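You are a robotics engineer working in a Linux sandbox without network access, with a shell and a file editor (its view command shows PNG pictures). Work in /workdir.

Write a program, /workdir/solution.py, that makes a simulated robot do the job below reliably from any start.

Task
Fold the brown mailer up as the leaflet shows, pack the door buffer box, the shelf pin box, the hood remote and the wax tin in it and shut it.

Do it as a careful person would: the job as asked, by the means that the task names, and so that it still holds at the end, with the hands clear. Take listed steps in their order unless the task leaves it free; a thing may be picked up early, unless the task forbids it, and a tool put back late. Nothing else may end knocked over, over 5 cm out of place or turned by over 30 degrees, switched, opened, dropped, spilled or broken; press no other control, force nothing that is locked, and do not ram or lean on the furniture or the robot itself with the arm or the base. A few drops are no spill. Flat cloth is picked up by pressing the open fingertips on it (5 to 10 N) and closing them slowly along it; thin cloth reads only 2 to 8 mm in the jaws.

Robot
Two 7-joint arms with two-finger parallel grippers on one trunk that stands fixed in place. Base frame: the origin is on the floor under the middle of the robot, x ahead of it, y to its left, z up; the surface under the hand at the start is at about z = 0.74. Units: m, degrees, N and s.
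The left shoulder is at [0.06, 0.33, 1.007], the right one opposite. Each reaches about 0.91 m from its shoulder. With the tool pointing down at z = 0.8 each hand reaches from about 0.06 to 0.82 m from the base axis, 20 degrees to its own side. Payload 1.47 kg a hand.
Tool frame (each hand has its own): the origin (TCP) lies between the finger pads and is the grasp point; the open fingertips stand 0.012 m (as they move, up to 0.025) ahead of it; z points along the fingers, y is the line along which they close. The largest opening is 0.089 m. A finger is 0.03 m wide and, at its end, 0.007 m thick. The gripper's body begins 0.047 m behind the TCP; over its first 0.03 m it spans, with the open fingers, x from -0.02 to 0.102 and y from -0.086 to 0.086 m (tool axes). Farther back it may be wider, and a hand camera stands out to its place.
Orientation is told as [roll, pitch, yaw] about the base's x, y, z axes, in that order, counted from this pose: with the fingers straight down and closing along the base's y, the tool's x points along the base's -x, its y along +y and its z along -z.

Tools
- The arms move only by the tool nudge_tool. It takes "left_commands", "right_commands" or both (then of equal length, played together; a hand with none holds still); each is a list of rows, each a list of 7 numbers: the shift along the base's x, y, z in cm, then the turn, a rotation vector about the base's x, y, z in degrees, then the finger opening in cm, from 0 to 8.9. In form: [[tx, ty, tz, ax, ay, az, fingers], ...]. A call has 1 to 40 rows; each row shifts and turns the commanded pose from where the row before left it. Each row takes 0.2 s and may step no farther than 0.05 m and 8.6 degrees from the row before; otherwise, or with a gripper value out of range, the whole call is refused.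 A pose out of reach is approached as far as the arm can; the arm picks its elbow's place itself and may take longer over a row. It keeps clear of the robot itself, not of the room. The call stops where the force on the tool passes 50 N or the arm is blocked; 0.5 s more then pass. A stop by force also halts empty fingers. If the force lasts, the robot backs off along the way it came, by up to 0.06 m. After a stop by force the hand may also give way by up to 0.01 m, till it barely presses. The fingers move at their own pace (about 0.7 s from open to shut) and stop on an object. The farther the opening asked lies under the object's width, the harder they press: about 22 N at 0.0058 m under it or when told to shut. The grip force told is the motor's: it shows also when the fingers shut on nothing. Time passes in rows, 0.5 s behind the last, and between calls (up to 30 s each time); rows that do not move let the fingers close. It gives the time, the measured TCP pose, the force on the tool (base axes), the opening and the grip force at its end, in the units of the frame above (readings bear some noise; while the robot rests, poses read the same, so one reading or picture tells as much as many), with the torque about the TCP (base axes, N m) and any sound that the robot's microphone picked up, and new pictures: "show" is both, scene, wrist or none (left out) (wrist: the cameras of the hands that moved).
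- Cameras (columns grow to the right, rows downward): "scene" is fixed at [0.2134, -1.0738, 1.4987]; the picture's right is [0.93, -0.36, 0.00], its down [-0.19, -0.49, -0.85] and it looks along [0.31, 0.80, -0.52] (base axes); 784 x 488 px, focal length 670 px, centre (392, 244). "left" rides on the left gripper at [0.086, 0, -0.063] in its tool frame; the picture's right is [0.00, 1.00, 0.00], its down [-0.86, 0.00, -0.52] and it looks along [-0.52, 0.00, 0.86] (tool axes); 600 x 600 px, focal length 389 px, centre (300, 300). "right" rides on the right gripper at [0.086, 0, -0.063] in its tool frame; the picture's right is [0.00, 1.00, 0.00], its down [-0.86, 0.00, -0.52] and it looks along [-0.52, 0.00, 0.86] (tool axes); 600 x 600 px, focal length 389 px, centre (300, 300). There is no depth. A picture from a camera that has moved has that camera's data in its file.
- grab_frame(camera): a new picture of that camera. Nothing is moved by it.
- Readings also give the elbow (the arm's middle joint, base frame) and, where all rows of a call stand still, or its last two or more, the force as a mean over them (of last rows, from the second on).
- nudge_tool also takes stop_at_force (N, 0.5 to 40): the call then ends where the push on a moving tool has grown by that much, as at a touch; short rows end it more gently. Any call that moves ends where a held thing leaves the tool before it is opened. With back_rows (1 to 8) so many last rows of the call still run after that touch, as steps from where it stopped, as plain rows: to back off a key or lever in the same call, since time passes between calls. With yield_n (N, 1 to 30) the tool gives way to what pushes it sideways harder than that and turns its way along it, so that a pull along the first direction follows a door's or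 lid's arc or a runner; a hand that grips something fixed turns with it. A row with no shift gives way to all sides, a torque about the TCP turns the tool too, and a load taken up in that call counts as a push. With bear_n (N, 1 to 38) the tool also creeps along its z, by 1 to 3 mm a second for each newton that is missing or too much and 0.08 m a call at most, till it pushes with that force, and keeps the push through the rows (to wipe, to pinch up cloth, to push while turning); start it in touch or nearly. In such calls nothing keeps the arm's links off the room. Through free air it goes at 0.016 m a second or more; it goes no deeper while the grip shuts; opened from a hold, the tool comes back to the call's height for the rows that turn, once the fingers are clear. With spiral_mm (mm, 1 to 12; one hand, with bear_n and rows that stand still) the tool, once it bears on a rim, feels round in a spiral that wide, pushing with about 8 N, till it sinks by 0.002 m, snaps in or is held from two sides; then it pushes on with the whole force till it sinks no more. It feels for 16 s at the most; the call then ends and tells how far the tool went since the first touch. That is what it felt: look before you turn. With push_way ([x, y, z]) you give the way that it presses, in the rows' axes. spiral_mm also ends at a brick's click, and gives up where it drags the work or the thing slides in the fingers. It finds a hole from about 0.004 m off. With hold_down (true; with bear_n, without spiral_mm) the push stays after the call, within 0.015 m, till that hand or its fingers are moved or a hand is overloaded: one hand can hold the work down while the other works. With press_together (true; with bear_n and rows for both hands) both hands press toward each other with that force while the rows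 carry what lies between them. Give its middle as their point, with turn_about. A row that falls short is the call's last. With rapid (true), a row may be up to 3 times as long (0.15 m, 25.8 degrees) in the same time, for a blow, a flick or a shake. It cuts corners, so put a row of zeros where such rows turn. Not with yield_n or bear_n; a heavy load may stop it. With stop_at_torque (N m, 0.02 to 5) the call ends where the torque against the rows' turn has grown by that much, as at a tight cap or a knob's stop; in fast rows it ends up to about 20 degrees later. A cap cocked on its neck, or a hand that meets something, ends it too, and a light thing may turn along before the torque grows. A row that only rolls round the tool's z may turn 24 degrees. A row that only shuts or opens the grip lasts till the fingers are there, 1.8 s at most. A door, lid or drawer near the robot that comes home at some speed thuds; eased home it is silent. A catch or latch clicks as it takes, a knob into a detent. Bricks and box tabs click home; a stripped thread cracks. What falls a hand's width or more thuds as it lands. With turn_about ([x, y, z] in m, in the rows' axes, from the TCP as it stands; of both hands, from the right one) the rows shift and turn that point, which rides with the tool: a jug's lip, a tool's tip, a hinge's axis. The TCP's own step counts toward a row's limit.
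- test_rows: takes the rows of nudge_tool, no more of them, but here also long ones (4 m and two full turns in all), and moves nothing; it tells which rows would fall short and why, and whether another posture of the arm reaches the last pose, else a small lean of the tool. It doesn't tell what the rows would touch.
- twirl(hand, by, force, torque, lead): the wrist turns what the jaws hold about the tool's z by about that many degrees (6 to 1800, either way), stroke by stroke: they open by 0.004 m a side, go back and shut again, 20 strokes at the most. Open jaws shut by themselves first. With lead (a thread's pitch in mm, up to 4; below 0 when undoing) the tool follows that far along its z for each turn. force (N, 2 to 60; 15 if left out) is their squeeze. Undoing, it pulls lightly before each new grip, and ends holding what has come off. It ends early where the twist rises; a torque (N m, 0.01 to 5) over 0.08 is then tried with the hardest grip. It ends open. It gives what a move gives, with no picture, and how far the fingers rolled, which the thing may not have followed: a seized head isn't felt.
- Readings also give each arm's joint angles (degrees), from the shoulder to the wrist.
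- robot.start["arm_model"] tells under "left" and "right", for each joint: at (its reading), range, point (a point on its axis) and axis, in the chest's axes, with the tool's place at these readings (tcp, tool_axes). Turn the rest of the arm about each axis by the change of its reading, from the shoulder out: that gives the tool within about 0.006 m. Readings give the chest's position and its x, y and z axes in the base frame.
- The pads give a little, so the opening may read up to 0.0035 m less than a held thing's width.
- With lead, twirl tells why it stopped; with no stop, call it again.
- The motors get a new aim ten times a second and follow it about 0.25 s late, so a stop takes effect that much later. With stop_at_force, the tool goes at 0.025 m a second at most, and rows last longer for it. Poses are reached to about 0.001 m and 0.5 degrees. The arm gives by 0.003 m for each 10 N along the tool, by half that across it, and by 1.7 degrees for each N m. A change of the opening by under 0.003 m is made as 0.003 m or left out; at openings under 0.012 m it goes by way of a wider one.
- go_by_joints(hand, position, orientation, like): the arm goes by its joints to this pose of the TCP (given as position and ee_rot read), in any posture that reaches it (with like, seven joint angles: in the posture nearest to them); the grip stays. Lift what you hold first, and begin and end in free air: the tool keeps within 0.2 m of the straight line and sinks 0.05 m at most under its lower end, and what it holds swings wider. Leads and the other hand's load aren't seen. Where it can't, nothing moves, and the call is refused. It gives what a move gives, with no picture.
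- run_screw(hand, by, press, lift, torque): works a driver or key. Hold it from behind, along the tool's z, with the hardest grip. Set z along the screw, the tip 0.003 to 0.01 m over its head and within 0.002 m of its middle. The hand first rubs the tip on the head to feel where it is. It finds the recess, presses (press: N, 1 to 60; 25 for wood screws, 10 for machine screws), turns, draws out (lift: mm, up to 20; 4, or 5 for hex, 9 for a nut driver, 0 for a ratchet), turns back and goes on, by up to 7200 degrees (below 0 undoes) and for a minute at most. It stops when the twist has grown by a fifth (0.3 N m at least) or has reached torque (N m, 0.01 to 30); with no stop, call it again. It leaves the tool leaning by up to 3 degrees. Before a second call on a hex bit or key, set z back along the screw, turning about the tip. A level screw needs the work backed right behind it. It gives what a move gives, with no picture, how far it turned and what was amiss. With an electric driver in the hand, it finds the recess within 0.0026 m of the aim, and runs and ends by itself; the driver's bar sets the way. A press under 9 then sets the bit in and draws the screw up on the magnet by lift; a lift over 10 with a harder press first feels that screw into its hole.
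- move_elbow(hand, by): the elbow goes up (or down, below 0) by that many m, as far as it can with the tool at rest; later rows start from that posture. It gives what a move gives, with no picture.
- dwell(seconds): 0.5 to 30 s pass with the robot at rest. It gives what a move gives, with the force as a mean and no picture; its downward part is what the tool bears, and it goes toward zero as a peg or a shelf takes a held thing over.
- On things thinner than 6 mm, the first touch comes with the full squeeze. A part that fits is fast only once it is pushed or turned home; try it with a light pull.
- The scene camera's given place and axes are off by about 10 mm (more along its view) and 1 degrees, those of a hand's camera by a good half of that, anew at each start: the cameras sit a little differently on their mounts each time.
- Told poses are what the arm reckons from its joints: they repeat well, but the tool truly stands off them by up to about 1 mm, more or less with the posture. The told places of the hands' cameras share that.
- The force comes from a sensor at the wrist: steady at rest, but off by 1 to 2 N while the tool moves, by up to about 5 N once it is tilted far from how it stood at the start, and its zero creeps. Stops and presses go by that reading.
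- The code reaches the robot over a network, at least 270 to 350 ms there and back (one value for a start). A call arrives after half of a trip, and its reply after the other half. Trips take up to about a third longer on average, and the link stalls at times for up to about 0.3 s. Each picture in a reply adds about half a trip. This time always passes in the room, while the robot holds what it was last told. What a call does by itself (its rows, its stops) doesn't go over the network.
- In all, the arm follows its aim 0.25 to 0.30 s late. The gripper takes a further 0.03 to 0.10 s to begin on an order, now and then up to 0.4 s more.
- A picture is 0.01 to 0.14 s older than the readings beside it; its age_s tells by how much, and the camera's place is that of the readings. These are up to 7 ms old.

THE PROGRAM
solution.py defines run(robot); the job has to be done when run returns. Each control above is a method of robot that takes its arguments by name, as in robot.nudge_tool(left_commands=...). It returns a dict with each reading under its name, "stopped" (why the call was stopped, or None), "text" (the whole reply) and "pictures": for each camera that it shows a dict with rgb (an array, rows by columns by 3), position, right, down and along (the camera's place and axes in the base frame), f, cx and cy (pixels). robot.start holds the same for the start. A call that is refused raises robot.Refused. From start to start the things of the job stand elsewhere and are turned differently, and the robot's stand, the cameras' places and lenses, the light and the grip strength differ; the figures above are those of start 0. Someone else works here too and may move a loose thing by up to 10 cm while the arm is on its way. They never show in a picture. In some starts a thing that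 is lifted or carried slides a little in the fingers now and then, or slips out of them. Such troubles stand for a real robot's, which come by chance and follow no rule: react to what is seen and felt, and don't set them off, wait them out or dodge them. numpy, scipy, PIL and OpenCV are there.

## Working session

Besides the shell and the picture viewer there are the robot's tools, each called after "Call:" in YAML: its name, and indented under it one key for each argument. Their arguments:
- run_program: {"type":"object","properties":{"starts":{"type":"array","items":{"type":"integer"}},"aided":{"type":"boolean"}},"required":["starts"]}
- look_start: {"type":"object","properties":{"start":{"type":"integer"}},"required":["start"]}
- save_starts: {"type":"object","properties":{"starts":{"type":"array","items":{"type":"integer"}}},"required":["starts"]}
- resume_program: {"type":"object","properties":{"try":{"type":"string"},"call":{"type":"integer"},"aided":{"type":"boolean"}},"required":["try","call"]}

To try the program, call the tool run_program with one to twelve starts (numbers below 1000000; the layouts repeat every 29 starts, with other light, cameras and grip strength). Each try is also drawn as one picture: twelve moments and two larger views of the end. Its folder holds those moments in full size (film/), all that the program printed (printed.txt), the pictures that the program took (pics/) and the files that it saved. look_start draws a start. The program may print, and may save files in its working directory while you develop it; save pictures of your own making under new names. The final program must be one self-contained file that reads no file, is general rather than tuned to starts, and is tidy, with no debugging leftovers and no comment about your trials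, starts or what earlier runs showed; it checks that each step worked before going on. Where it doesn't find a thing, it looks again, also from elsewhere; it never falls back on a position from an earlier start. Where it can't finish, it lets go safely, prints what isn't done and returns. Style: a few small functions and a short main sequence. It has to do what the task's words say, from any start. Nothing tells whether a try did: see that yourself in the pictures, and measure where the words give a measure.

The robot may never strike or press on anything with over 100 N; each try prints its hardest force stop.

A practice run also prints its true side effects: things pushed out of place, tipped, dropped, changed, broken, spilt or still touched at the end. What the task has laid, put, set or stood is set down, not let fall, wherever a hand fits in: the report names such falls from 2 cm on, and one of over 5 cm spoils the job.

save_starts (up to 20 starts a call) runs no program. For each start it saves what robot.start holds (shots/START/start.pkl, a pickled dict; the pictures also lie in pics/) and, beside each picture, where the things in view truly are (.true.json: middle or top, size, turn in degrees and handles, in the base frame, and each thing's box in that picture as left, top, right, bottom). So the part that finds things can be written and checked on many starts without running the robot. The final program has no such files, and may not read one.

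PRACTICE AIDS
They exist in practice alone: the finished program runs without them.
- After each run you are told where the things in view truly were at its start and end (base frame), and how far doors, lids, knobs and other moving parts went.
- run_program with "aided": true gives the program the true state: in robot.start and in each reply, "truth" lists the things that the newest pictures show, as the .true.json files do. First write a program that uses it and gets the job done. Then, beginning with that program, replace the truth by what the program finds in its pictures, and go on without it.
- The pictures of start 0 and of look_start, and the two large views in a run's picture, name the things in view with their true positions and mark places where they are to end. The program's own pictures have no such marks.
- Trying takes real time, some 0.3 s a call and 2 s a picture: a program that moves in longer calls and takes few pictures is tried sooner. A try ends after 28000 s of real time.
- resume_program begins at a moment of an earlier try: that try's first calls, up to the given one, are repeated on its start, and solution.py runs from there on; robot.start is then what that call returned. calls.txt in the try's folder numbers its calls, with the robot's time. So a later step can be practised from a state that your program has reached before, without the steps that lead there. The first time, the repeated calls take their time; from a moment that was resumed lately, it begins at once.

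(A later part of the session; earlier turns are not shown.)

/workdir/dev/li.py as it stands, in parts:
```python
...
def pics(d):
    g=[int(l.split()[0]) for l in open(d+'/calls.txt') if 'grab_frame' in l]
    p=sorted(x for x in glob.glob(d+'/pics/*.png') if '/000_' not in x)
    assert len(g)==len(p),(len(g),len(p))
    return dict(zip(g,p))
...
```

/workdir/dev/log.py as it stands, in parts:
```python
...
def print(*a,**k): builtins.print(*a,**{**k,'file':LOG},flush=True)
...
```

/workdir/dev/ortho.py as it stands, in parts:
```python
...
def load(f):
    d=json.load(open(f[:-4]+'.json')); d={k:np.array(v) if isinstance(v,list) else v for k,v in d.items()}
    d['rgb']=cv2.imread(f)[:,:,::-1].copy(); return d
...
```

```bash
cd /workdir; cat src/f_fold.py
```

```text
# ---------------------------------------------------------------- folding the walls

def against(frame, point, side, axes):
    """Shut fingertips beside a point in the card, just touching it from that side."""
    return frame.pose(point + side * (1.5 + 15 * abs(axes[:, 0] @ side) + 7 * abs(axes[:, 1] @ side)), axes)


def come_down(bot, h, pose, height=110):
    """Go over the pose with the fingertips at this height, and down to it."""
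    bot.move(h, pose.at_height(height + 25), pose)


def pin_down(bot, h, pose, force=24):
    come_down(bot, h, pose.shifted(15 * UP))
    bot.hold(h, pose, force)


def on_flap(frame, h):
    return frame.pose((0, h * 203, 6), attitude(h * 90, 12, h * 90), 76)


def front_pose(frame, angle, gap=0):
    """The flank of the shut fingers lifts the front wall by its edge, then their tips push on its face."""
    lean = ramp(angle, [20, 120], [5, 14])
    axes = leaning(-90, [-lean, -ramp(angle, [40, 120], [0, 12])])
    crease, along, below = vec(-59 - gap, -48, 1.5), vec(-cos(angle), 0, sin(angle)), vec(-sin(angle), 0, -cos(angle))
    if angle >= 90 - lean:
        return against(frame, crease + ramp(angle, [78, 130], [49, 46]) * along, below, axes)
    edge = crease + 62 * along + 1.5 * below + (ramp(angle, [0, 4, 20, 45], [0, 1, 1, 0]), 0, 0)
    return frame.pose(edge + axes[:, 2] * ramp(angle, [0, 45], [11, 14]) - 7 * vec(cos(lean), 0, sin(lean)), axes)


def fold_front(bot, scene):
    frame, start = scene.frame, max(scene.folds['front'] - 9, 0)
    park(bot, frame, {LEFT: 0, RIGHT: -90}, width=0)
    pin_down(bot, LEFT, frame.pose((28, -22, 3), attitude(0, 40, 80)), 34)
    first = front_pose(frame, start, 10)
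    bot.move(RIGHT, first.shifted(frame.axes @ (0, -80, 0)).at_height(110), first.at_height(90), first)
    bot.move(RIGHT, *[front_pose(frame, a) for a in span(start, 143, 3)], step=4)
    bot.move(RIGHT, *[front_pose(frame, a, 5) for a in span(135, 70, 10)])
    bot.shift(RIGHT, frame.axes @ (-20, -60, 60))
    bot.let_up([LEFT], 60)
    scene.check(any_angle('front', 68))


def pry(bot, frame, h, edge, crease, normal, axes, force, last):
    """Lift a flat panel by the friction of one pad on its cut edge. Tells whether it came along."""
    def pad(angle, bite, low):
        return frame.pose(crease + rot(axis, angle) @ (edge - crease - bite * normal) + low * UP, axes, 60, normal)

    def push(angle):
        return rot(axis, -angle) @ frame.axes.T @ (bot.force(h) - idle)

    axis = np.cross(edge - crease, UP)
    come_down(bot, h, pad(0, -7, 25), 100)
    idle = bot.force(h)
    low, bite = max(bot.touch(h, pad(0, -7, 0)) - 2, -4.5), 2
    bot.move(h, pad(0, -7, low))
    for _ in range(6):
        low -= push(0)[2] < 2.5
        bot.move(h, pad(0, bite, low), step=1.5)
        missing = force - push(0) @ (normal - 0.6 * UP)
        if missing < 1:
            break
        bite += np.clip(0.8 * missing, 2, 5)
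    for angle in range(7, last + 1, 7):
        bite += 0.7 * (angle < 30)
        bot.move(h, *[pad(a, bite, ramp(a, [0, 20], [low, 0.5]))
                      for a in span(angle - 7, angle, 200 / np.linalg.norm(axis))[1:]])
        felt = push(angle) @ normal
        if felt < 1.5:
            break
        bite += np.clip(0.7 * (force - felt), -2, 3)
    bot.move(h, pad(angle - 4, -10, 0), step=6)
    return felt >= 1.5


def back_pose(frame, angle, gap=None):
    """One open finger behind the right wing leads the lid and the back wall over."""
    axes = leaning(-90, [ramp(angle, [15, 35], [8, 0]), -ramp(angle, [60, 130], [20, 8])])
    gap = -ramp(angle, [8, 12, 30, 45], [0, 3, 3, 0]) if gap is None else gap
    u, z, _ = 167 * level(angle) - ramp(angle, [8, 25], [17, 22]) * level(max(angle, 90))
    return frame.pose((59 + u + gap, -120, 1.5 + z), axes, 76, (1, 0, 0))


def lift_back(bot, scene):
    """Pry the lid off the table by its wing, and push it up as far as the holding hand allows."""
    frame, start = scene.frame, scene.folds['back'] - 2
    park(bot, frame, {LEFT: 90, RIGHT: -108}, width=56)
    pin_down(bot, LEFT, frame.pose((-8, 50, 6), attitude(90, 12, 90), 56))
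    if start > 4 or pry(bot, frame, RIGHT, vec(221, -117, 0), vec(59, -117, 0), level(-18),
                        leaning(-108, 6 * level(-18) + 18 * level(-108)), 6, 49):
        start = start if start > 4 else 8
        bot.move(RIGHT, *[back_pose(frame, a, 10) for a in span(start + 27, start, 14)])
        bot.move(RIGHT, back_pose(frame, start, -2), step=6)
        bot.move(RIGHT, *[back_pose(frame, a) for a in span(start + 2, 82, 2)])
        bot.move(RIGHT, *[back_pose(frame, a) for a in span(75, 30, 8)], step=25)
    bot.shift(RIGHT, frame.axes @ (5, -30, 70))
    bot.let_up([LEFT], 60)
    lying = [{**each, 'floor': 0} for each in any_angle('back', 33)]
    tipped_onto_lid = [{'back': angle, 'floor': angle} for angle in (10, 16, 22)]
    scene.check(lying + tipped_onto_lid, [{'lid': 1}])


def fold_back(bot, scene):
    frame, start = scene.frame, scene.folds['back']
    park(bot, frame, {LEFT: 90, RIGHT: -90}, width=76)
    pin_down(bot, LEFT, on_flap(frame, LEFT))
    first = back_pose(frame, start - 3, 8)
    bot.move(RIGHT, first.shifted(frame.axes @ (0, -60, 70)), first.shifted(50 * UP), first)
    bot.move(RIGHT, *[back_pose(frame, a) for a in span(start, 149, 5)])
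    bot.move(RIGHT, *[back_pose(frame, a) for a in span(140, 60, 8)], step=25)
    bot.shift(RIGHT, frame.axes @ (0, -100, 0))
    bot.let_up([LEFT], 60)
    scene.check(any_angle('back', 69), [{'floor': 0}])


def back_ear_pose(frame, s, wall, angle, gap=0):
    """The hand lies low beside the ear, under the wing, and stands up as it comes in."""
    angles, tilt = [20, 45, 70, 90, 115, 140, 165], rot((0, 1, 0), 90 - wall)
    axes = attitude(s * ramp(angle, angles, [0, 30, 60, 85, 90, 90, 90]),
                    ramp(angle, angles, [45, 42, 36, 24, 16, 16, 22]),
                    s * ramp(angle, angles, [90, 112, 120, 125, 150, 180, 180]))
    behind = level(s * angle)
    point = tilt @ (40 * level(s * (angle + 90)) + ramp(angle, [-15, 20, 70], [32, 22, 14]) * UP)
    return against(frame, point + (59, s * 95, 1.5) + gap * behind, tilt @ behind, axes)


def front_ear_pose(frame, s, wall, angle, gap=0):
    """The upright hand turns with the ear, whose wall first stands up under the push and then leans back."""
    wall = ramp(angle, [0, 25, 70, 100], [wall, 88, 88, 62])
    point = rot((0, 1, 0), wall - 90) @ (ramp(angle, [40, 80, 125, 150], [38, 34, 34, 38]) * level(s * (90 - angle))
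                                         + ramp(angle, [80, 100], [56, 18]) * UP)
    u, v, _ = point + (-59, s * 95, 0) + (16.5 + gap) * level(s * (180 - angle))
    return frame.pose((u, v, 25), attitude(-s * angle))


def fold_ears(bot, scene, s):
    frame, folds = scene.frame, scene.folds
    park(bot, frame, {s: 0, -s: -s * 90}, width=0)
    pin_down(bot, -s, on_flap(frame, -s))
    if folds['back ear', s] < 65:
        pose, start = partial(back_ear_pose, frame, s, folds['back']), folds['back ear', s] - 15
        outside = pose(start, 8).shifted(frame.axes @ (10, s * 70, 60))
        bot.move(s, outside.at_height(110), outside, pose(start, 8))
        bot.move(s, *map(pose, [*span(start, 162, 5), *span(150, 70, 8)]))
        bot.shift(s, frame.axes @ (0, s * 40, 60))
    if folds['front ear', s] < 65:
        pose, start = partial(front_ear_pose, frame, s, folds['front']), folds['front ear', s]
        bot.move(s, bot.aim[s].at_height(110), pose(start, 14).at_height(110), pose(start, 14))
        bot.move(s, *map(pose, [*span(start, 162, 5), *span(150, 70, 8)]))
        bot.shift(s, frame.axes @ (0, s * 20, 90))
    bot.let_up([-s], 60)
    scene.check(any_angle('front', folds['front']), any_angle('back', folds['back']),
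                any_angle(('back ear', s), 82), any_angle(('front ear', s), 82))
    if np.linalg.norm(scene.frame.origin - frame.origin) > 10:  # it slid, and a half-folded ear hardly shows
        scene.folds.update({(ear, s): min(scene.folds[ear, s], 20) for ear in ('back ear', 'front ear')})


# ---------------------------------------------------------------- rolling the side walls in

def flap_point(outer, top, inner, along):
    """How far out from the side's crease, and how high, a point on the inner wall's back lies."""
    return (63.1 * level(outer) + 6.7 * level(top) + along * level(inner) + 1.5 * level(inner - 90))[:2] + (0, 1.5)


def shut_at(frame, s, out, z):
    """Shut fingertips with their inner face this far out from the side's crease."""
    return frame.pose((-8, s * (105.3 + out), z), attitude(180))


def astride(frame, s, out, z, width, lean=0):
    """Open fingers astride the side wall, the inner one this far out from its crease."""
    return frame.pose((-8, s * (98.3 + out), z), attitude(180, lean, s * 90), width, (0, -s, 0))


def raising_pose(frame, s, angle, shut, gap=0):
    """The outer finger's pad, or the shut fingers, wedge the flap up by its end and then push on its back."""
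    outer = ramp(angle, [22, 67, 94, 136], [0, 14, 45, 92])
    out, z = flap_point(outer, outer + ramp(angle, [22, 67], [0, 10]), angle, 60.4) - 16.4 * level(max(angle, 77))[:2]
    out += gap + 7 * shut - ramp(angle, [20, 28, 70, 100], [5, 8, 8, 0])
    return frame.pose((-5, s * (98.3 + out), z), attitude(180, 13, s * 90),
                      0 if shut else ramp(angle, [40, 80], [60, 26]), (0, s, 0))


def push_ears_in(bot, frame, s):
    """A rising side flap jams under the ears of upright walls if they stick out."""
    come_down(bot, s, shut_at(frame, s, 40, 28), 100)
    bot.move(s, shut_at(frame, s, -12, 28), shut_at(frame, s, 40, 28), step=12)


def raise_flap(bot, frame, s, angle):
    """Pry a side flap off the table, unless it is off, and push it over. Tells whether it came along."""
    out, up = level(s * 90), angle > 45
    if angle < 15 and not pry(bot, frame, s, 228.5 * out, 165.5 * out, out, attitude(180, 6, s * 90), 7.5, 63):
        return False
    start = min(angle, 85) if up else 20
    first = raising_pose(frame, s, start, up, 28 if up else 17)
    bot.move(s, first.at_height(bot.aim[s].at[2] - TABLE), first)
    if not bot.move(s, *[raising_pose(frame, s, a, up) for a in span(start, 136, 4)], step=8):
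        return False
    back_over = [astride(frame, s, out, 122, bot.aim[s].width) for out in (20, 105)]
    bot.move(s, *back_over, shut_at(frame, s, 90, 79), step=20)
    return True


def rolling_pose(frame, s, angle):
    out, z = flap_point(90, ramp(angle, [185, 215], [155, 180]), angle, ramp(angle, [185, 215, 245], [37, 44, 55]))
    return astride(frame, s, out, z, 2 - out, ramp(angle, [185, 215], [13, 0]))


def drawing_pose(frame, h, depth, wall, press):
    """Open fingertips on the bevels of two ears, this far from their walls, which stand at this angle."""
    u, z, _ = rot(UP, wall) @ (73.9 - 0.53 * depth, depth, 0)
    tips = (0, h * ramp(wall, [60, 90], [100, 92]), z + 1.5)
    return pressed(h, frame.pose(tips, attitude(h * 90), min(104 + 2 * u, OPEN)), press)


def draw_ears(bot, frame, h, *stations):
    """Bear on two ears and close the fingers. The grip is quicker than the arm, so it is told a row late."""
    top = drawing_pose(frame, h, *stations[0][:2], 0)
    way = [drawing_pose(frame, h, *each) for a, b in zip(stations, stations[1:])
           for each in np.linspace(a, b, int(np.abs(np.subtract(a, b)).sum() / 2))]
    bot.move(h, bot.aim[h].shifted(25 * UP), top.shifted(20 * UP))
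    bot.touch(h, top)
    bot.move(h, way[0], *[pose.opened(before.width) for before, pose in zip(way, way[1:])], way[-1])


def see_walls(bot, h, mailer):
    """The mailer as the hand that holds its ears sees it, and the angles of its front and back walls."""
    views = [bot.view(h)]
    for name in ('front', 'back'):
        mailer = choose_folds(views, mailer, any_angle(name, 87, 80))
    mailer, _ = fit_mailer(views, mailer, ['front', 'back'])
    return mailer, mailer.folds['front'], mailer.folds['back']


def ease_walls(bot, h, mailer):
    """A side wall that rolls in drags the front wall inward and jams on it, unless that starts short of upright:
    rock the hand that holds the ears off it till it does. Tells whether both walls are seen to stand right."""
    for _ in range(6):
        mailer, front, back = see_walls(bot, h, mailer)
        if front < 87.3 or back < 84:
            return min(front, back) >= 84
        rock, aim = min(0.55 * (front - 86), 2.5), bot.aim[h]
        eased = aim.rocked(rot(mailer.frame.axes[:, 1], rock)).shifted(mailer.frame.axes @ (-1.5, 0, 0.12 * rock))
        bot.move(h, eased.opened(aim.width + 3), step=1.5)
    return False


def stand_walls_up(bot, scene, h):
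    """Draw the front and back walls in by their ears, shifting toward one that lags: a side wall only rolls in
    between upright ones. Tells whether they are seen to be held so."""
    draw_ears(bot, scene.frame, h, (44, 54, 2), (44, 84, 3))
    (mailer, _, _), shift = see_walls(bot, h, scene.mailer), -0.5
    for _ in range(4):
        draw_ears(bot, Frame(*mailer.frame.world((shift, 0, 0))[:2], mailer.frame.yaw), h,
                  (33, 66, 3), (38, 88, 4.5), (43, 92, 4.5))
        mailer, front, back = see_walls(bot, h, mailer)
        if ease_walls(bot, h, mailer):
            return True
        shift += np.clip((front - back) / 4, -2, 2)
    return False


def iron_top(bot, frame, s):
    """Push the flap upright, crease its top over the ears and open the fingers astride it.
    Tells whether the top came down flat."""
    bot.move(s, shut_at(frame, s, 90, 79))
    bot.move(s, *[shut_at(frame, s, *at) for at in ((-2, 79), (-8, 75), (-14, 70), (-16, 66))], step=5)
    bot.move(s, pressed(s, shut_at(frame, s, -19, 66), 11), step=3)
    flat = 60 < frame.local(bot.tip(s))[2] < 67.5
    bot.move(s, shut_at(frame, s, -15, 65), step=6)
    if flat:
        bot.move(s, astride(frame, s, -30, 70, 70), astride(frame, s, -30, 69, 70, 13), step=6, turn=4)
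    return flat


def catch_flap(bot, frame, s):
    """Stand a flap that has been rolled before up again, between the open fingers."""
    above, *way = [frame.pose((-8, s * (98.3 + out), z), attitude(180, 20, s * 90), 80, (0, s, 0))
                   for out, z in ((65, 110), (65, 40), (30, 50), (2, 54))]
    bot.move(s, above)
    return bot.move(s, *way, step=8)


def roll_in(bot, frame, s):
    """Lead the inner wall down, squeeze it to the outer one, draw its tabs into their slots and press them home.
    Tells whether they clicked."""
    clicks = bot.clicks
    bot.move(s, *[rolling_pose(frame, s, a) for a in span(185, 245, 6)], step=6, turn=4)
    bot.move(s, *[astride(frame, s, out, 14.5, width) for out, width in ((-18, 20), (-12, 14), (-3, 0))], step=3)
    thickness, squeezing = bot.grip(s, 0), bot.aim[s]
    if thickness < 11:
        bot.move(s, pressed(s, squeezing, 10), step=2)
        bot.move(s, pressed(s, squeezing, 3), step=3)
    bot.grip(s, thickness + 35)
    bot.shift(s, 112 * UP)
    if thickness < 11:
        bot.grip(s, 0)
        bot.move(s, shut_at(frame, s, -10, 80))
        bot.move(s, shut_at(frame, s, -10, 67), step=4)
        bot.move(s, pressed(s, shut_at(frame, s, -10, 66), 20), step=4)
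        bot.move(s, pressed(s, bot.aim[s], np.clip((38 - bot.force(s)[2]) / 1.4, 0, 9)), step=4)
        bot.let_up([s], 60)
    return bot.clicks > clicks


def flap_angle(scene, s):
    return sum(scene.folds[name, s] for name in ('outer', 'top', 'inner'))


def roll_till_it_clicks(bot, scene, s, second):
    return roll_in(bot, scene.frame, s) or any(
        (second or ease_walls(bot, -s, scene.mailer)) and catch_flap(bot, scene.frame, s)
        and roll_in(bot, scene.frame, s) for _ in range(2))


def fold_side(bot, scene, s):
    """The other hand holds the floor and then the other ears; or, once it is there, the other side wall."""
    def shaped(outer, top, inner):
        return {**{name: folds[name] for name in ('front', 'back')},
                ('outer', s): outer, ('top', s): top, ('inner', s): inner}

    frame, folds, second = scene.frame, scene.folds, flap_angle(scene, -s) > 250
    rolled_before, sprung = folds['inner', s] > 45, shaped(48, 45, 61)
    home = {**shaped(90, 90, 90), 'front': 90, 'back': 90, ('front ear', s): 89, ('back ear', s): 89}
    choices = [sprung, home] if rolled_before else [
        shaped(*each) for each in ((45, 10, 22), (50, 35, 22), (15, 5, 30), (0, 0, 22), (0, 0, 0))]
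    park(bot, frame, {s: 180, -s: -s * 90}, width=30)
    pin_down(bot, -s, frame.pose((-6, -s * 95, 66), attitude(-s * 90)) if second
             else frame.pose((0, -s * 35, 6), attitude(-s * 90, 24, -s * 90), 30))
    if folds['front'] > 75 and folds['outer', s] < 22:
        push_ears_in(bot, frame, s)
    if folds['outer', s] > 30 or raise_flap(bot, frame, s, flap_angle(scene, s)):
        if not second:
            bot.let_up([-s], 90)
        if (second or stand_walls_up(bot, scene, -s)) and (catch_flap if rolled_before else iron_top)(bot, frame, s):
            choices = [home] if roll_till_it_clicks(bot, scene, s, second) else [sprung, home]
    bot.let_up([s], 60)
    bot.let_up([-s], 50)
    scene.check(choices)
```

```bash
cd /workdir; cat src/g_pack.py
```

```text
# ---------------------------------------------------------------- packing

# In the order of packing: where the hand has room to set a thing down, and where it is pushed to from there.
# The places leave the walls free for the lid's wings and tuck flap.
STOWAGE = {'hood remote': (vec(-5, 26, 0), vec(-5, 61, 0)), 'door buffer box': (vec(-5, -25, 0), vec(-5, -55, 0)),
           'shelf pin box': (vec(4, 4, 0), vec(34, 4, 0)), 'wax tin': (vec(-21, 4, 0), vec(-21, 4, 0))}
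WALLS = vec(57.5, 90, 0)  # of the box, inside
HINGE = vec(59, 0, 64.5)  # of the lid


def inside(u, v=0):
    """The hand's attitude with its fingertips at this place in the box: leaning clear of the lid and the walls."""
    return leaning(180, [ramp(u, [-5, 4, 35], [0, -5, -18]), ramp(v, [-70, -45, 45, 70], [14, 0, 0, -14])])


def hold_box(bot, scene, h):
    """Press on a side wall, one fingertip lying across it, while the other hand sees that the box stays put."""
    def place():
        views = [bot.view(-h)]
        return fit_mailer(views, slide_mailer(views, scene.mailer))[0].frame.world([-WALLS, WALLS])

    for _ in range(3):
        frame, before = scene.frame, place()
        pose = frame.pose((-28, h * 106, 61), attitude(h * 90, 10, h * 90), 36)
        park(bot, frame, {h: h * 90}, width=36)
        bot.move(h, pose.shifted(frame.axes @ (-20, h * 40, 66)), pose.shifted(15 * UP))
        bot.move(h, pose, step=5)
        bot.bear(h, 28)
        if abs(place() - before).max() < 4.5:
            return frame
        bot.let_up([h], 50)
        scene.check()
    raise Failed('the box does not stay put')


def check_lid(scene, expected):
    """Measure the lid, its wings and its tuck flap."""
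    angles = {**scene.folds, **expected}
    scene.check(*[any_angle(name, angles[name]) for name in ('lid', ('wing', LEFT), ('wing', RIGHT))],
                any_angle('tuck', angles['tuck'] or 1, least=-28))


def lid_point(lid, tuck, along, out=0):
    """A point on the tuck flap (on the lid, where `along` is below 0), `out` off the card's middle."""
    def way(angle):
        return vec(-sin(angle), 0, cos(angle))

    angle = lid + tuck * (along > 0)
    return HINGE + 115 * way(lid) + along * way(angle) + out * way(angle - 90)


def stand_lid_up(bot, scene):
    """Bend a lid that leans over the box back, far enough for it to spring upright."""
    def pose(lid):
        return against(frame, lid_point(lid, 0, -25) + (0, 55, 0), level(180), attitude(180, 30, 155))

    frame, start = hold_box(bot, scene, RIGHT), scene.folds['lid']
    clear = pose(start + 16)
    way_in = [clear.shifted(frame.axes @ (-45, v, 0)) for v in (120, 0)]
    park(bot, frame, {LEFT: 180}, 160, 0)
    bot.move(LEFT, *way_in, clear)
    bot.move(LEFT, pose(0), pose(-9 - 0.8 * start), clear, step=8)
    bot.move(LEFT, *way_in[::-1])
    bot.let_up([RIGHT], 50)
    check_lid(scene, {'lid': 1})


def keep_lid_up(bot, scene):
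    until(lambda: scene.folds['lid'] < 8, partial(stand_lid_up, bot, scene), 'standing the lid upright')


def push_home(bot, frame, h, thing):
    """Push the thing along the box's floor with the fingertips, from where it was set down to its place."""
    def behind(at, gap):
        reach, width = (thing.length / 2 + 15, 20) if way[0] else (thing.width / 2 + 12, 0)
        return frame.pose(at - way * (reach + gap) + 8 * UP, inside(spot[0]), width)

    spot, place = STOWAGE[thing.name]
    way = np.sign(place - spot)
    if way.any():
        bot.move(h, behind(spot, 6).shifted(28 * UP))
        if bot.move(h, behind(spot, 6), step=10, stop_at_force=8):
            bot.move(h, behind(place, 0), behind(place, 8), step=8, stop_at_force=8)


def look_in(bot, scene, h):
    """See from above where the things in the box lie now. Gives the pictures."""
    over = scene.frame.pose((22, 0, 258), attitude(180), OPEN)
    bot.travel({h: [bot.aim[h].at_height(max(bot.aim[h].at[2] - TABLE, 260)), over]})
    views = [bot.view(h)]
    scene.check()
    for thing in scene.packed:
        found = search_thing(thing.name, views, around(thing.frame, 75, 3), thing.floor, 0.4)
        scene.things[thing.name] = found if found and scene.in_box(found) else thing
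    return views


def find_packed(bot, scene, h, name, floor):
    """See where the thing is that the hand has left; `floor` tells where it was set down."""
    likely = None
    if abs(scene.frame.local(bot.aim[h].at)[1]) < LANE - 30:
        thing = search_thing(name, look_in(bot, scene, h), around(scene.frame, 120, 3), floor or 3, 0.35)
        likely = thing if thing and scene.in_box(thing) else None
    if likely and floor:
        scene.things[name] = likely
    else:
        scene.search(name, likely)


def set_in(bot, frame, h, goal):
    """Carry what the hand holds round the lid and over the wall, and lower it to the goal; where that fails,
    stand it on the table again. Tells whether it stands in the box."""
    lifted, high = bot.aim[h].shifted(32 * UP), goal.at[2] - TABLE + 76
    beside = [lifted._replace(at=frame.world((u, h * LANE, lifted.at[2] - TABLE)), axes=axes)
              for u, axes in ((frame.local(lifted.at)[0], lifted.axes), (-10, goal.axes))]
    over = [beside[1].at_height(high), goal.shifted(frame.axes @ (-10, 0, 76)), goal.at_height(high)]
    if bot.move(h, lifted) and bot.travel({h: beside}) and bot.move(h, *over) and holds(bot, h):
        if lower(bot, h, goal) < 22:
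            return True
    if holds(bot, h):
        bot.move(h, bot.aim[h].at_height(high), over[0], beside[1])
        lower(bot, h, beside[1].shifted(-32 * UP))
    return False


def carry_in(bot, scene, name):
    """Beside the pin box's ends there is no room for fingers: they stop over its neighbours and let it slide out."""
    frame, spot, no_room = scene.frame, STOWAGE[name][0], name == 'shelf pin box'
    height = 6 if abs(spot[1]) < 10 else 3
    h, thing = pick(bot, scene, name, height)
    if reach_of(h, thing.frame.origin) > FAR:
        return put_aside(bot, scene, h, thing, work_zone(frame, frame))
    goal = frame.pose(spot + (26 if no_room else height + 3) * UP, inside(spot[0]), thing.width)
    taken = any(np.linalg.norm(frame.local(each.frame.origin) - spot) < 35 for each in scene.packed)
    floor = set_in(bot, frame, h, goal.opened(bot.aim[h].width)) * (20 if taken else 3)
    bot.grip(h, thing.width + 5)
    if floor == 3:
        bot.shift(h, (13 if no_room else 30) * UP)
        push_home(bot, frame, h, thing)
    bot.move(h, *[bot.aim[h].shifted(frame.axes @ by) for by in ((-5, 0, 45), (-15, 0, 130))])
    find_packed(bot, scene, h, name, floor)


def astray(scene):
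    """The things in the box that lie where the lid's flaps come down, or where things that follow are to go."""
    def wrong(thing):
        turn = 0 if thing.round else thing.frame.yaw - scene.frame.yaw
        corners = scene.frame.local(thing.frame.origin) + thing.corners @ rot(UP, turn).T
        off = abs(corners - STOWAGE[thing.name][1]).max(0) - thing.corners[0]
        return (corners[:, 0].min() < -52 or abs(corners[:, 1]).max() > 85.5
                or len(scene.packed) < len(STOWAGE) and (off[0] > 10 or off[1] > 7))

    return [thing.name for thing in scene.packed if wrong(thing)]


def put_right(bot, scene, name):
    """Slide a thing in the box to its place by way of the wall there, which squares it. The hand on the other side
    holds the box, so a thing that has to cross the middle only goes that far at a time."""
    def pose(at):
        axes = leaning(180, [-18, h * ramp(h * at[1], [-10, 45, 75], [20, 0, -14])])
        return on_top(thing, frame.axes @ axes, frame.axes @ (at - start + (12, -h * 6, 0)))

    keep_lid_up(bot, scene)
    (spot, place), v = STOWAGE[name], scene.frame.local(scene.things[name].frame.origin)[1]
    h = LEFT if (v if abs(v) > 10 else place[1]) > 0 else RIGHT
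    frame, thing = hold_box(bot, scene, -h), scene.things[name]
    start, way = frame.local(thing.frame.origin), np.sign(place - spot)
    stops = [place + way * (WALLS - abs(place) - thing.corners[0] + 4), place + way * 4]
    park(bot, frame, {h: 180}, 160, 0)
    slide(bot, h, *map(pose, [start] + (stops if h * place[1] > -10 else [place * (1, 0, 0)])))
    bot.let_up([-h], 50)
    find_packed(bot, scene, h, name, 3)


def tidy_up(bot, scene):
    for _ in range(4):
        if astray(scene):
            put_right(bot, scene, astray(scene)[0])


def pack(bot, scene, name):
    until(lambda: scene.things[name].floor, partial(carry_in, bot, scene, name), f'packing the {name}', 6)
    tidy_up(bot, scene)


# ---------------------------------------------------------------- shutting the lid

def wing_pose(frame, s, angle, gap=0):
    angles, tilt = [0, 90, 130, 165], rot((0, 1, 0), ramp(angle, [0, 15, 90, 160], [0, -8, 0, 7]))
    axes = leaning(180, [ramp(angle, angles, [0, 0, -8, -18]), s * ramp(angle, angles, [24, 25, 22, 8])])
    behind = tilt @ level(s * angle)
    point = tilt @ (55 * UP + 40 * level(s * (angle + 90))) + HINGE + (0, s * 86.5, 0)
    return against(frame, point + gap * behind, behind, axes)


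def fold_wing(bot, scene, s):
    frame, start = hold_box(bot, scene, -s), scene.folds['wing', s]
    first = wing_pose(frame, s, start, 14)
    park(bot, frame, {s: 180}, width=0)
    if (bot.move(s, *[first.shifted(frame.axes @ by) for by in ((-60, s * 90, 30), (5, s * 70, 15))], first)
            and bot.move(s, *[wing_pose(frame, s, a) for a in span(start, 163, 5)], step=12, stop_at_force=12)):
        bot.move(s, *[wing_pose(frame, s, a) for a in span(155, 70, 8)])
    bot.shift(s, frame.axes @ (-20, s * 60, 20))
    bot.let_up([-s], 50)
    check_lid(scene, {('wing', s): 86})


def fork_pose(frame, angle, width=6, up=0):
    return frame.pose(lid_point(0, angle, 26 + up) + (0, 60, 0), rot((0, 1, 0), -angle) @ attitude(-90, 4, 90), width)


def crease_tuck(bot, scene):
    """Take the tuck flap between the fingers and twist it over."""
    frame, start = hold_box(bot, scene, RIGHT), scene.folds['tuck']
    park(bot, frame, {LEFT: -90}, width=24)
    bot.move(LEFT, bot.aim[LEFT].at_height(290), fork_pose(frame, start, 24, 45), fork_pose(frame, start, 24))
    bot.grip(LEFT, 6)
    bot.move(LEFT, *[fork_pose(frame, a) for a in (*span(start, 105, 5), *span(100, 55, 6))])
    bot.move(LEFT, fork_pose(frame, 55, 20), fork_pose(frame, 55, 20, 55))
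    bot.move(LEFT, frame.pose((-40, 120, 275), attitude(-90), 20))
    bot.let_up([RIGHT], 50)
    check_lid(scene, {'tuck': 52})


def fold_flaps(bot, scene):
    """Fold the wings and the tuck flap in, and again whichever of them springs back."""
    def left_to_do():
        wings = [partial(fold_wing, s=s) for s in (RIGHT, LEFT) if scene.folds['wing', s] < 66]
        return wings + [crease_tuck] * bool(scene.folds['tuck'] < 40)

    until(lambda: not left_to_do(), lambda: (keep_lid_up(bot, scene), left_to_do()[0](bot, scene)),
          'folding the wings and the tuck flap', 7)


def between(frame, front, back):
    """The left hand's two fingertips at these points."""
    apart = back - front
    return frame.pose((front + back) / 2 + (0, 45, 0), attitude(90, azimuth_of(apart[::2]), 180), np.linalg.norm(apart))


def bending_pose(frame, lid, tuck, back_off=0):
    """One finger behind the lid, the other drawing the tuck flap toward it."""
    front = lid_point(0, tuck, ramp(tuck, [80, 100], [36, 41]), ramp(tuck, [55, 90], [5, 1.5])) + back_off * UP
    return between(frame, *[HINGE + rot((0, 1, 0), -lid) @ (each - HINGE) for each in (front, vec(63, 0, front[2]))])


def leading_pose(frame, lid):
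    tuck, on_tuck, on_lid = (ramp(lid, [0, 30, 60, 68, 74], each) for each in (
        [117, 117, 116, 114, 113], [41, 37, 35, 32, 28], [18, 35, 44, 46, 46]))
    return between(frame, lid_point(lid, tuck, on_tuck, 1.5), lid_point(lid, 0, -on_lid, 1.5))


def pushing_pose(frame, lid):
    back = lid_point(lid, 0, -46, 1.5)
    return between(frame, back - (68, 0, 0), back)


def lead_lid_down(bot, scene):
    """Lead the lid down with its tuck flap drawn in, and let the flap go behind the front wall."""
    frame, start = hold_box(bot, scene, RIGHT), scene.folds['lid']
    park(bot, frame, {LEFT: 90}, 290)
    bot.move(LEFT, *[bending_pose(frame, start, 55, gap) for gap in (45, 25)])
    bot.move(LEFT, *[bending_pose(frame, start, a) for a in span(55, 117, 5)], step=10)
    bot.move(LEFT, *[leading_pose(frame, a) for a in span(start, 74, 3)], step=8, turn=4)
    bot.move(LEFT, pushing_pose(frame, 74), step=5, turn=4)
    bot.move(LEFT, *[pushing_pose(frame, a) for a in span(74, 90, 3)])
    bot.move(LEFT, bot.aim[LEFT].shifted(10 * UP), bot.aim[LEFT].shifted(70 * UP), step=10)
    bot.let_up([RIGHT], 50)
    check_lid(scene, {'lid': 88, 'tuck': 90})


def shut_lid(bot, scene):
    fold_flaps(bot, scene)
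    look_in(bot, scene, LEFT)
    tidy_up(bot, scene)
    lead_lid_down(bot, scene)


def press_lid(bot, scene):
    """Press on the lid's front with shut fingertips. Their height tells that it is home, a look that it stays."""
    pose = scene.frame.pose((-40, 0, 61), attitude(90))
    bot.travel({LEFT: [pose.shifted(120 * UP), pose.shifted(45 * UP)]})
    bot.move(LEFT, pose, step=4, stop_at_force=20)
    height = scene.frame.local(bot.tip(LEFT))[2]
    bot.let_up([LEFT], 70)
    check_lid(scene, {'lid': 88})
    scene.shut = height < 67 and scene.folds['lid'] > 78


# ---------------------------------------------------------------- the job

def the_steps(bot, scene):
    """In the leaflet's order: what is to be done, how it is seen to be done, and how it is done."""
    def bent(angle, *names):
        return lambda: all(scene.folds[name] > angle for name in names)

    def with_room(action, *side):
        return lambda: (clear_away(bot, scene, scene.frame), action(bot, scene, *side))

    yield 'bringing the blank to the edge', partial(in_place, scene), partial(drag, bot, scene), 9
    yield 'folding the front wall', bent(55, 'front'), with_room(fold_front), 3
    yield 'lifting the lid', bent(22, 'back'), with_room(lift_back), 4
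    yield 'folding the back wall', bent(55, 'back'), with_room(fold_back), 3
    for s in (RIGHT, LEFT):
        yield f'folding the {NAME[s]} ears', bent(62, ('back ear', s), ('front ear', s)), with_room(fold_ears, s), 3
    for s in (RIGHT, LEFT):
        yield f'rolling the {NAME[s]} wall in', lambda s=s: flap_angle(scene, s) > 250, with_room(fold_side, s), 5
        yield 'standing the lid upright', lambda: scene.folds['lid'] < 4, partial(stand_lid_up, bot, scene), 3
    for name in STOWAGE:
        yield f'packing the {name}', lambda name=name: scene.things[name].floor, partial(pack, bot, scene, name), 2
    yield 'shutting the lid', bent(70, 'lid'), partial(shut_lid, bot, scene), 3
    yield 'pressing the lid home', lambda: scene.shut, partial(press_lid, bot, scene), 3


def let_go(bot):
    """Set down whatever a hand holds, and take both hands up."""
    for h in BOTH:
        if bot.aim[h].width and holds(bot, h):
            lower(bot, h, bot.aim[h].at_height(28))
            bot.grip(h, bot.pose(h).width + 8)
    bot.let_up(BOTH, 80)


def run(robot):
    bot, steps = Bot(robot), [('the whole job',)]
    try:
        steps = list(the_steps(bot, Scene(bot)))
        while steps:
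            what, done, action, tries = steps[0]
            until(done, action, what, tries)
            steps.pop(0)
        print('The mailer is folded, packed and shut.')
    except (Failed, robot.Refused) as trouble:
        print(f'Stopped: {trouble}. Not done:', ', '.join(dict.fromkeys(step[0] for step in steps)))
        let_go(bot)
```

```bash
cd /workdir; python3 - <<'E'
import sys,json,glob; sys.path.insert(0,'dev'); from li import pics
import numpy as np
for r in ('762','763','765'):
    d='runs/119_start'+r; P=pics(d); L=[l.split() for l in open(d+'/calls.txt') if l[0].isdigit()]
    T={int(l[0]):(float(l[1]),l[3]) for l in L}
    ks=[k for k,p in P.items() if 'left' in p and abs(json.load(open(p[:-4]+'.json'))['position'][2]-1.053)<.006 and json.load(open(p[:-4]+'.json'))['position'][1]>.28]
    end=[k for k in ks][-1]; i=len(ks)-8
    print(r,ks)
    for a,b in list(zip(ks,ks[1:]))[-7:]:
        print('  ',a,' '.join(('g' if T[k][1]=='grab_frame' else 'J' if T[k][1]!='nudge_tool' else f'{T[k][0]-T[k-1][0]:.1f}') for k in range(a+2,b)))
E
```

```text
762 [27, 86, 97, 112, 141, 155, 174, 192, 263, 317]
   97 4.6 3.1 1.1 1.5 2.9 3.4 8.9 3.0 2.5 2.3 1.9 1.8 6.1
   112 2.8 2.7 1.1 2.2 2.8 3.3 1.2 2.2 1.1 2.1 1.6 2.2 2.0 2.2 2.0 2.1 2.1 2.1 1.6 2.9 1.3 8.5 2.3 2.3 1.8 1.9 3.3
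   141 4.4 1.9 1.1 2.2 2.9 3.2 6.1 3.3 2.4 1.8 1.9 3.3
   155 4.8 1.9 1.1 2.3 2.9 3.1 8.9 3.2 1.7 3.5 8.9 4.5 1.5 1.9 1.9 5.9 J
   174 5.3 1.9 1.1 2.3 2.8 3.1 9.7 3.3 2.3 4.3 8.9 4.5 1.7 1.8 1.9 6.7
   192 9.9 2.9 1.0 1.7 2.9 1.9 1.2 2.4 1.1 2.1 1.7 1.3 1.5 1.5 1.5 1.5 1.5 1.4 1.5 1.5 1.5 1.5 2.0 7.6 3.3 1.8 2.5 1.9 1.0 2.4 29.2 g 1.6 1.3 2.3 16.4 g g 2.9 g 2.8 g 1.9 g 1.3 5.8 1.7 1.3 2.3 4.0 2.1 1.1 2.1 1.5 1.9 1.7 1.5 1.3 1.6 2.1 1.3 1.9 1.9 1.9 2.1 1.9 1.9 8.7 J
   263 10.2 2.9 1.0 2.5 2.9 3.1 2.9 2.0 1.1 2.2 1.1 2.1 1.5 1.5 1.5 1.5 1.5 1.5 1.5 1.5 1.5 1.5 1.5 2.3 7.5 3.3 1.1 5.7 1.6 1.3 2.4 4.2 2.2 1.1 2.1 1.6 1.7 1.7 1.4 1.3 1.7 2.1 1.1 2.0 1.9 1.8 2.1 2.8 1.8 8.9 1.3 J
763 [55, 66, 82, 111, 126, 144, 162, 229, 285]
   66 4.6 3.1 1.1 1.7 2.9 3.3 9.0 3.1 2.5 2.3 1.9 1.9 6.1 J
   82 3.2 3.0 1.1 2.1 3.0 3.2 1.1 2.0 1.1 2.2 1.7 2.2 2.1 2.1 2.1 2.2 2.1 2.1 1.8 3.0 2.1 8.6 2.2 1.6 1.7 1.9 3.4
   111 4.1 1.9 1.1 2.1 2.9 3.2 5.9 3.4 2.3 1.3 1.9 3.3 J
   126 4.5 1.9 1.1 2.4 2.9 3.0 8.9 3.4 2.3 4.3 9.0 5.3 1.6 1.9 2.0 6.0
   144 5.2 2.0 1.1 2.0 2.9 3.1 8.9 3.4 2.3 3.5 8.9 5.3 1.6 1.8 2.0 5.9
   162 9.8 3.7 1.2 1.7 2.9 1.9 1.2 2.1 1.1 2.1 1.7 1.3 1.5 1.6 1.7 1.5 1.5 1.6 1.5 1.5 1.6 1.5 2.0 7.5 3.4 2.1 2.5 2.7 1.1 2.2 28.9 g 1.6 1.1 2.1 21.3 g g 2.9 g 1.3 5.7 1.8 1.2 2.3 4.2 2.8 1.1 2.1 1.5 2.0 1.7 1.6 1.4 1.7 2.2 1.2 1.9 1.8 1.9 2.1 1.9 1.9 8.8 J
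   229 9.5 2.9 1.2 2.2 2.9 3.1 3.0 2.1 1.0 2.3 1.1 2.1 1.7 1.3 1.6 1.5 1.5 1.5 1.5 1.5 1.5 1.5 1.5 1.6 1.7 7.6 3.3 1.1 5.8 1.7 1.3 3.1 4.1 2.0 1.1 2.1 1.6 2.1 1.9 1.7 2.1 1.7 2.1 1.2 2.1 1.8 1.9 2.1 2.0 1.9 9.0 1.3 J J
765 [55, 66, 81, 111, 125, 143, 161, 234, 289]
   66 4.3 3.1 1.1 1.5 2.9 3.3 8.9 3.0 2.5 2.3 1.9 1.8 6.1
   81 3.5 2.7 1.0 2.2 2.9 3.1 1.1 2.5 1.0 2.1 1.6 2.1 2.0 2.1 2.1 2.6 2.0 2.1 1.7 2.1 1.2 8.5 2.2 1.5 1.9 1.1 1.7 3.2
   111 3.4 1.9 1.1 2.2 3.0 3.1 6.0 3.2 1.5 1.4 2.0 2.4
   125 4.7 1.8 1.1 2.3 3.4 3.1 8.9 3.5 1.5 3.5 9.1 4.5 1.6 1.8 1.9 5.8
   143 5.4 1.9 1.0 2.0 2.8 3.1 8.9 3.5 2.2 3.6 8.9 5.2 1.5 1.7 1.9 5.9
   161 9.9 3.0 1.1 1.7 3.5 3.8 1.0 2.3 1.1 2.0 1.6 1.3 1.9 1.5 1.4 1.5 1.4 1.6 1.4 1.5 1.5 1.5 1.5 7.4 3.4 1.7 2.5 1.8 1.1 2.1 9.7 g 2.4 1.8 2.1 21.0 g g 3.2 g 2.7 g 1.4 g 1.9 g 1.4 5.7 1.6 1.3 2.3 4.0 2.3 1.1 2.1 1.5 1.8 1.7 1.4 1.3 1.7 2.1 1.0 1.8 1.9 1.9 2.1 1.9 1.9 8.6 J
   234 9.2 2.2 1.1 2.3 2.8 2.2 2.9 2.2 1.0 2.4 1.1 2.0 1.5 1.3 1.4 1.5 1.5 1.5 1.4 1.5 1.5 1.4 1.6 1.5 1.7 7.5 3.3 1.1 5.6 1.7 1.2 2.3 4.1 2.1 1.0 2.1 1.4 2.4 1.8 1.4 1.3 1.7 2.0 1.3 1.8 1.9 2.0 2.0 1.9 1.8 8.9 1.3 J
```

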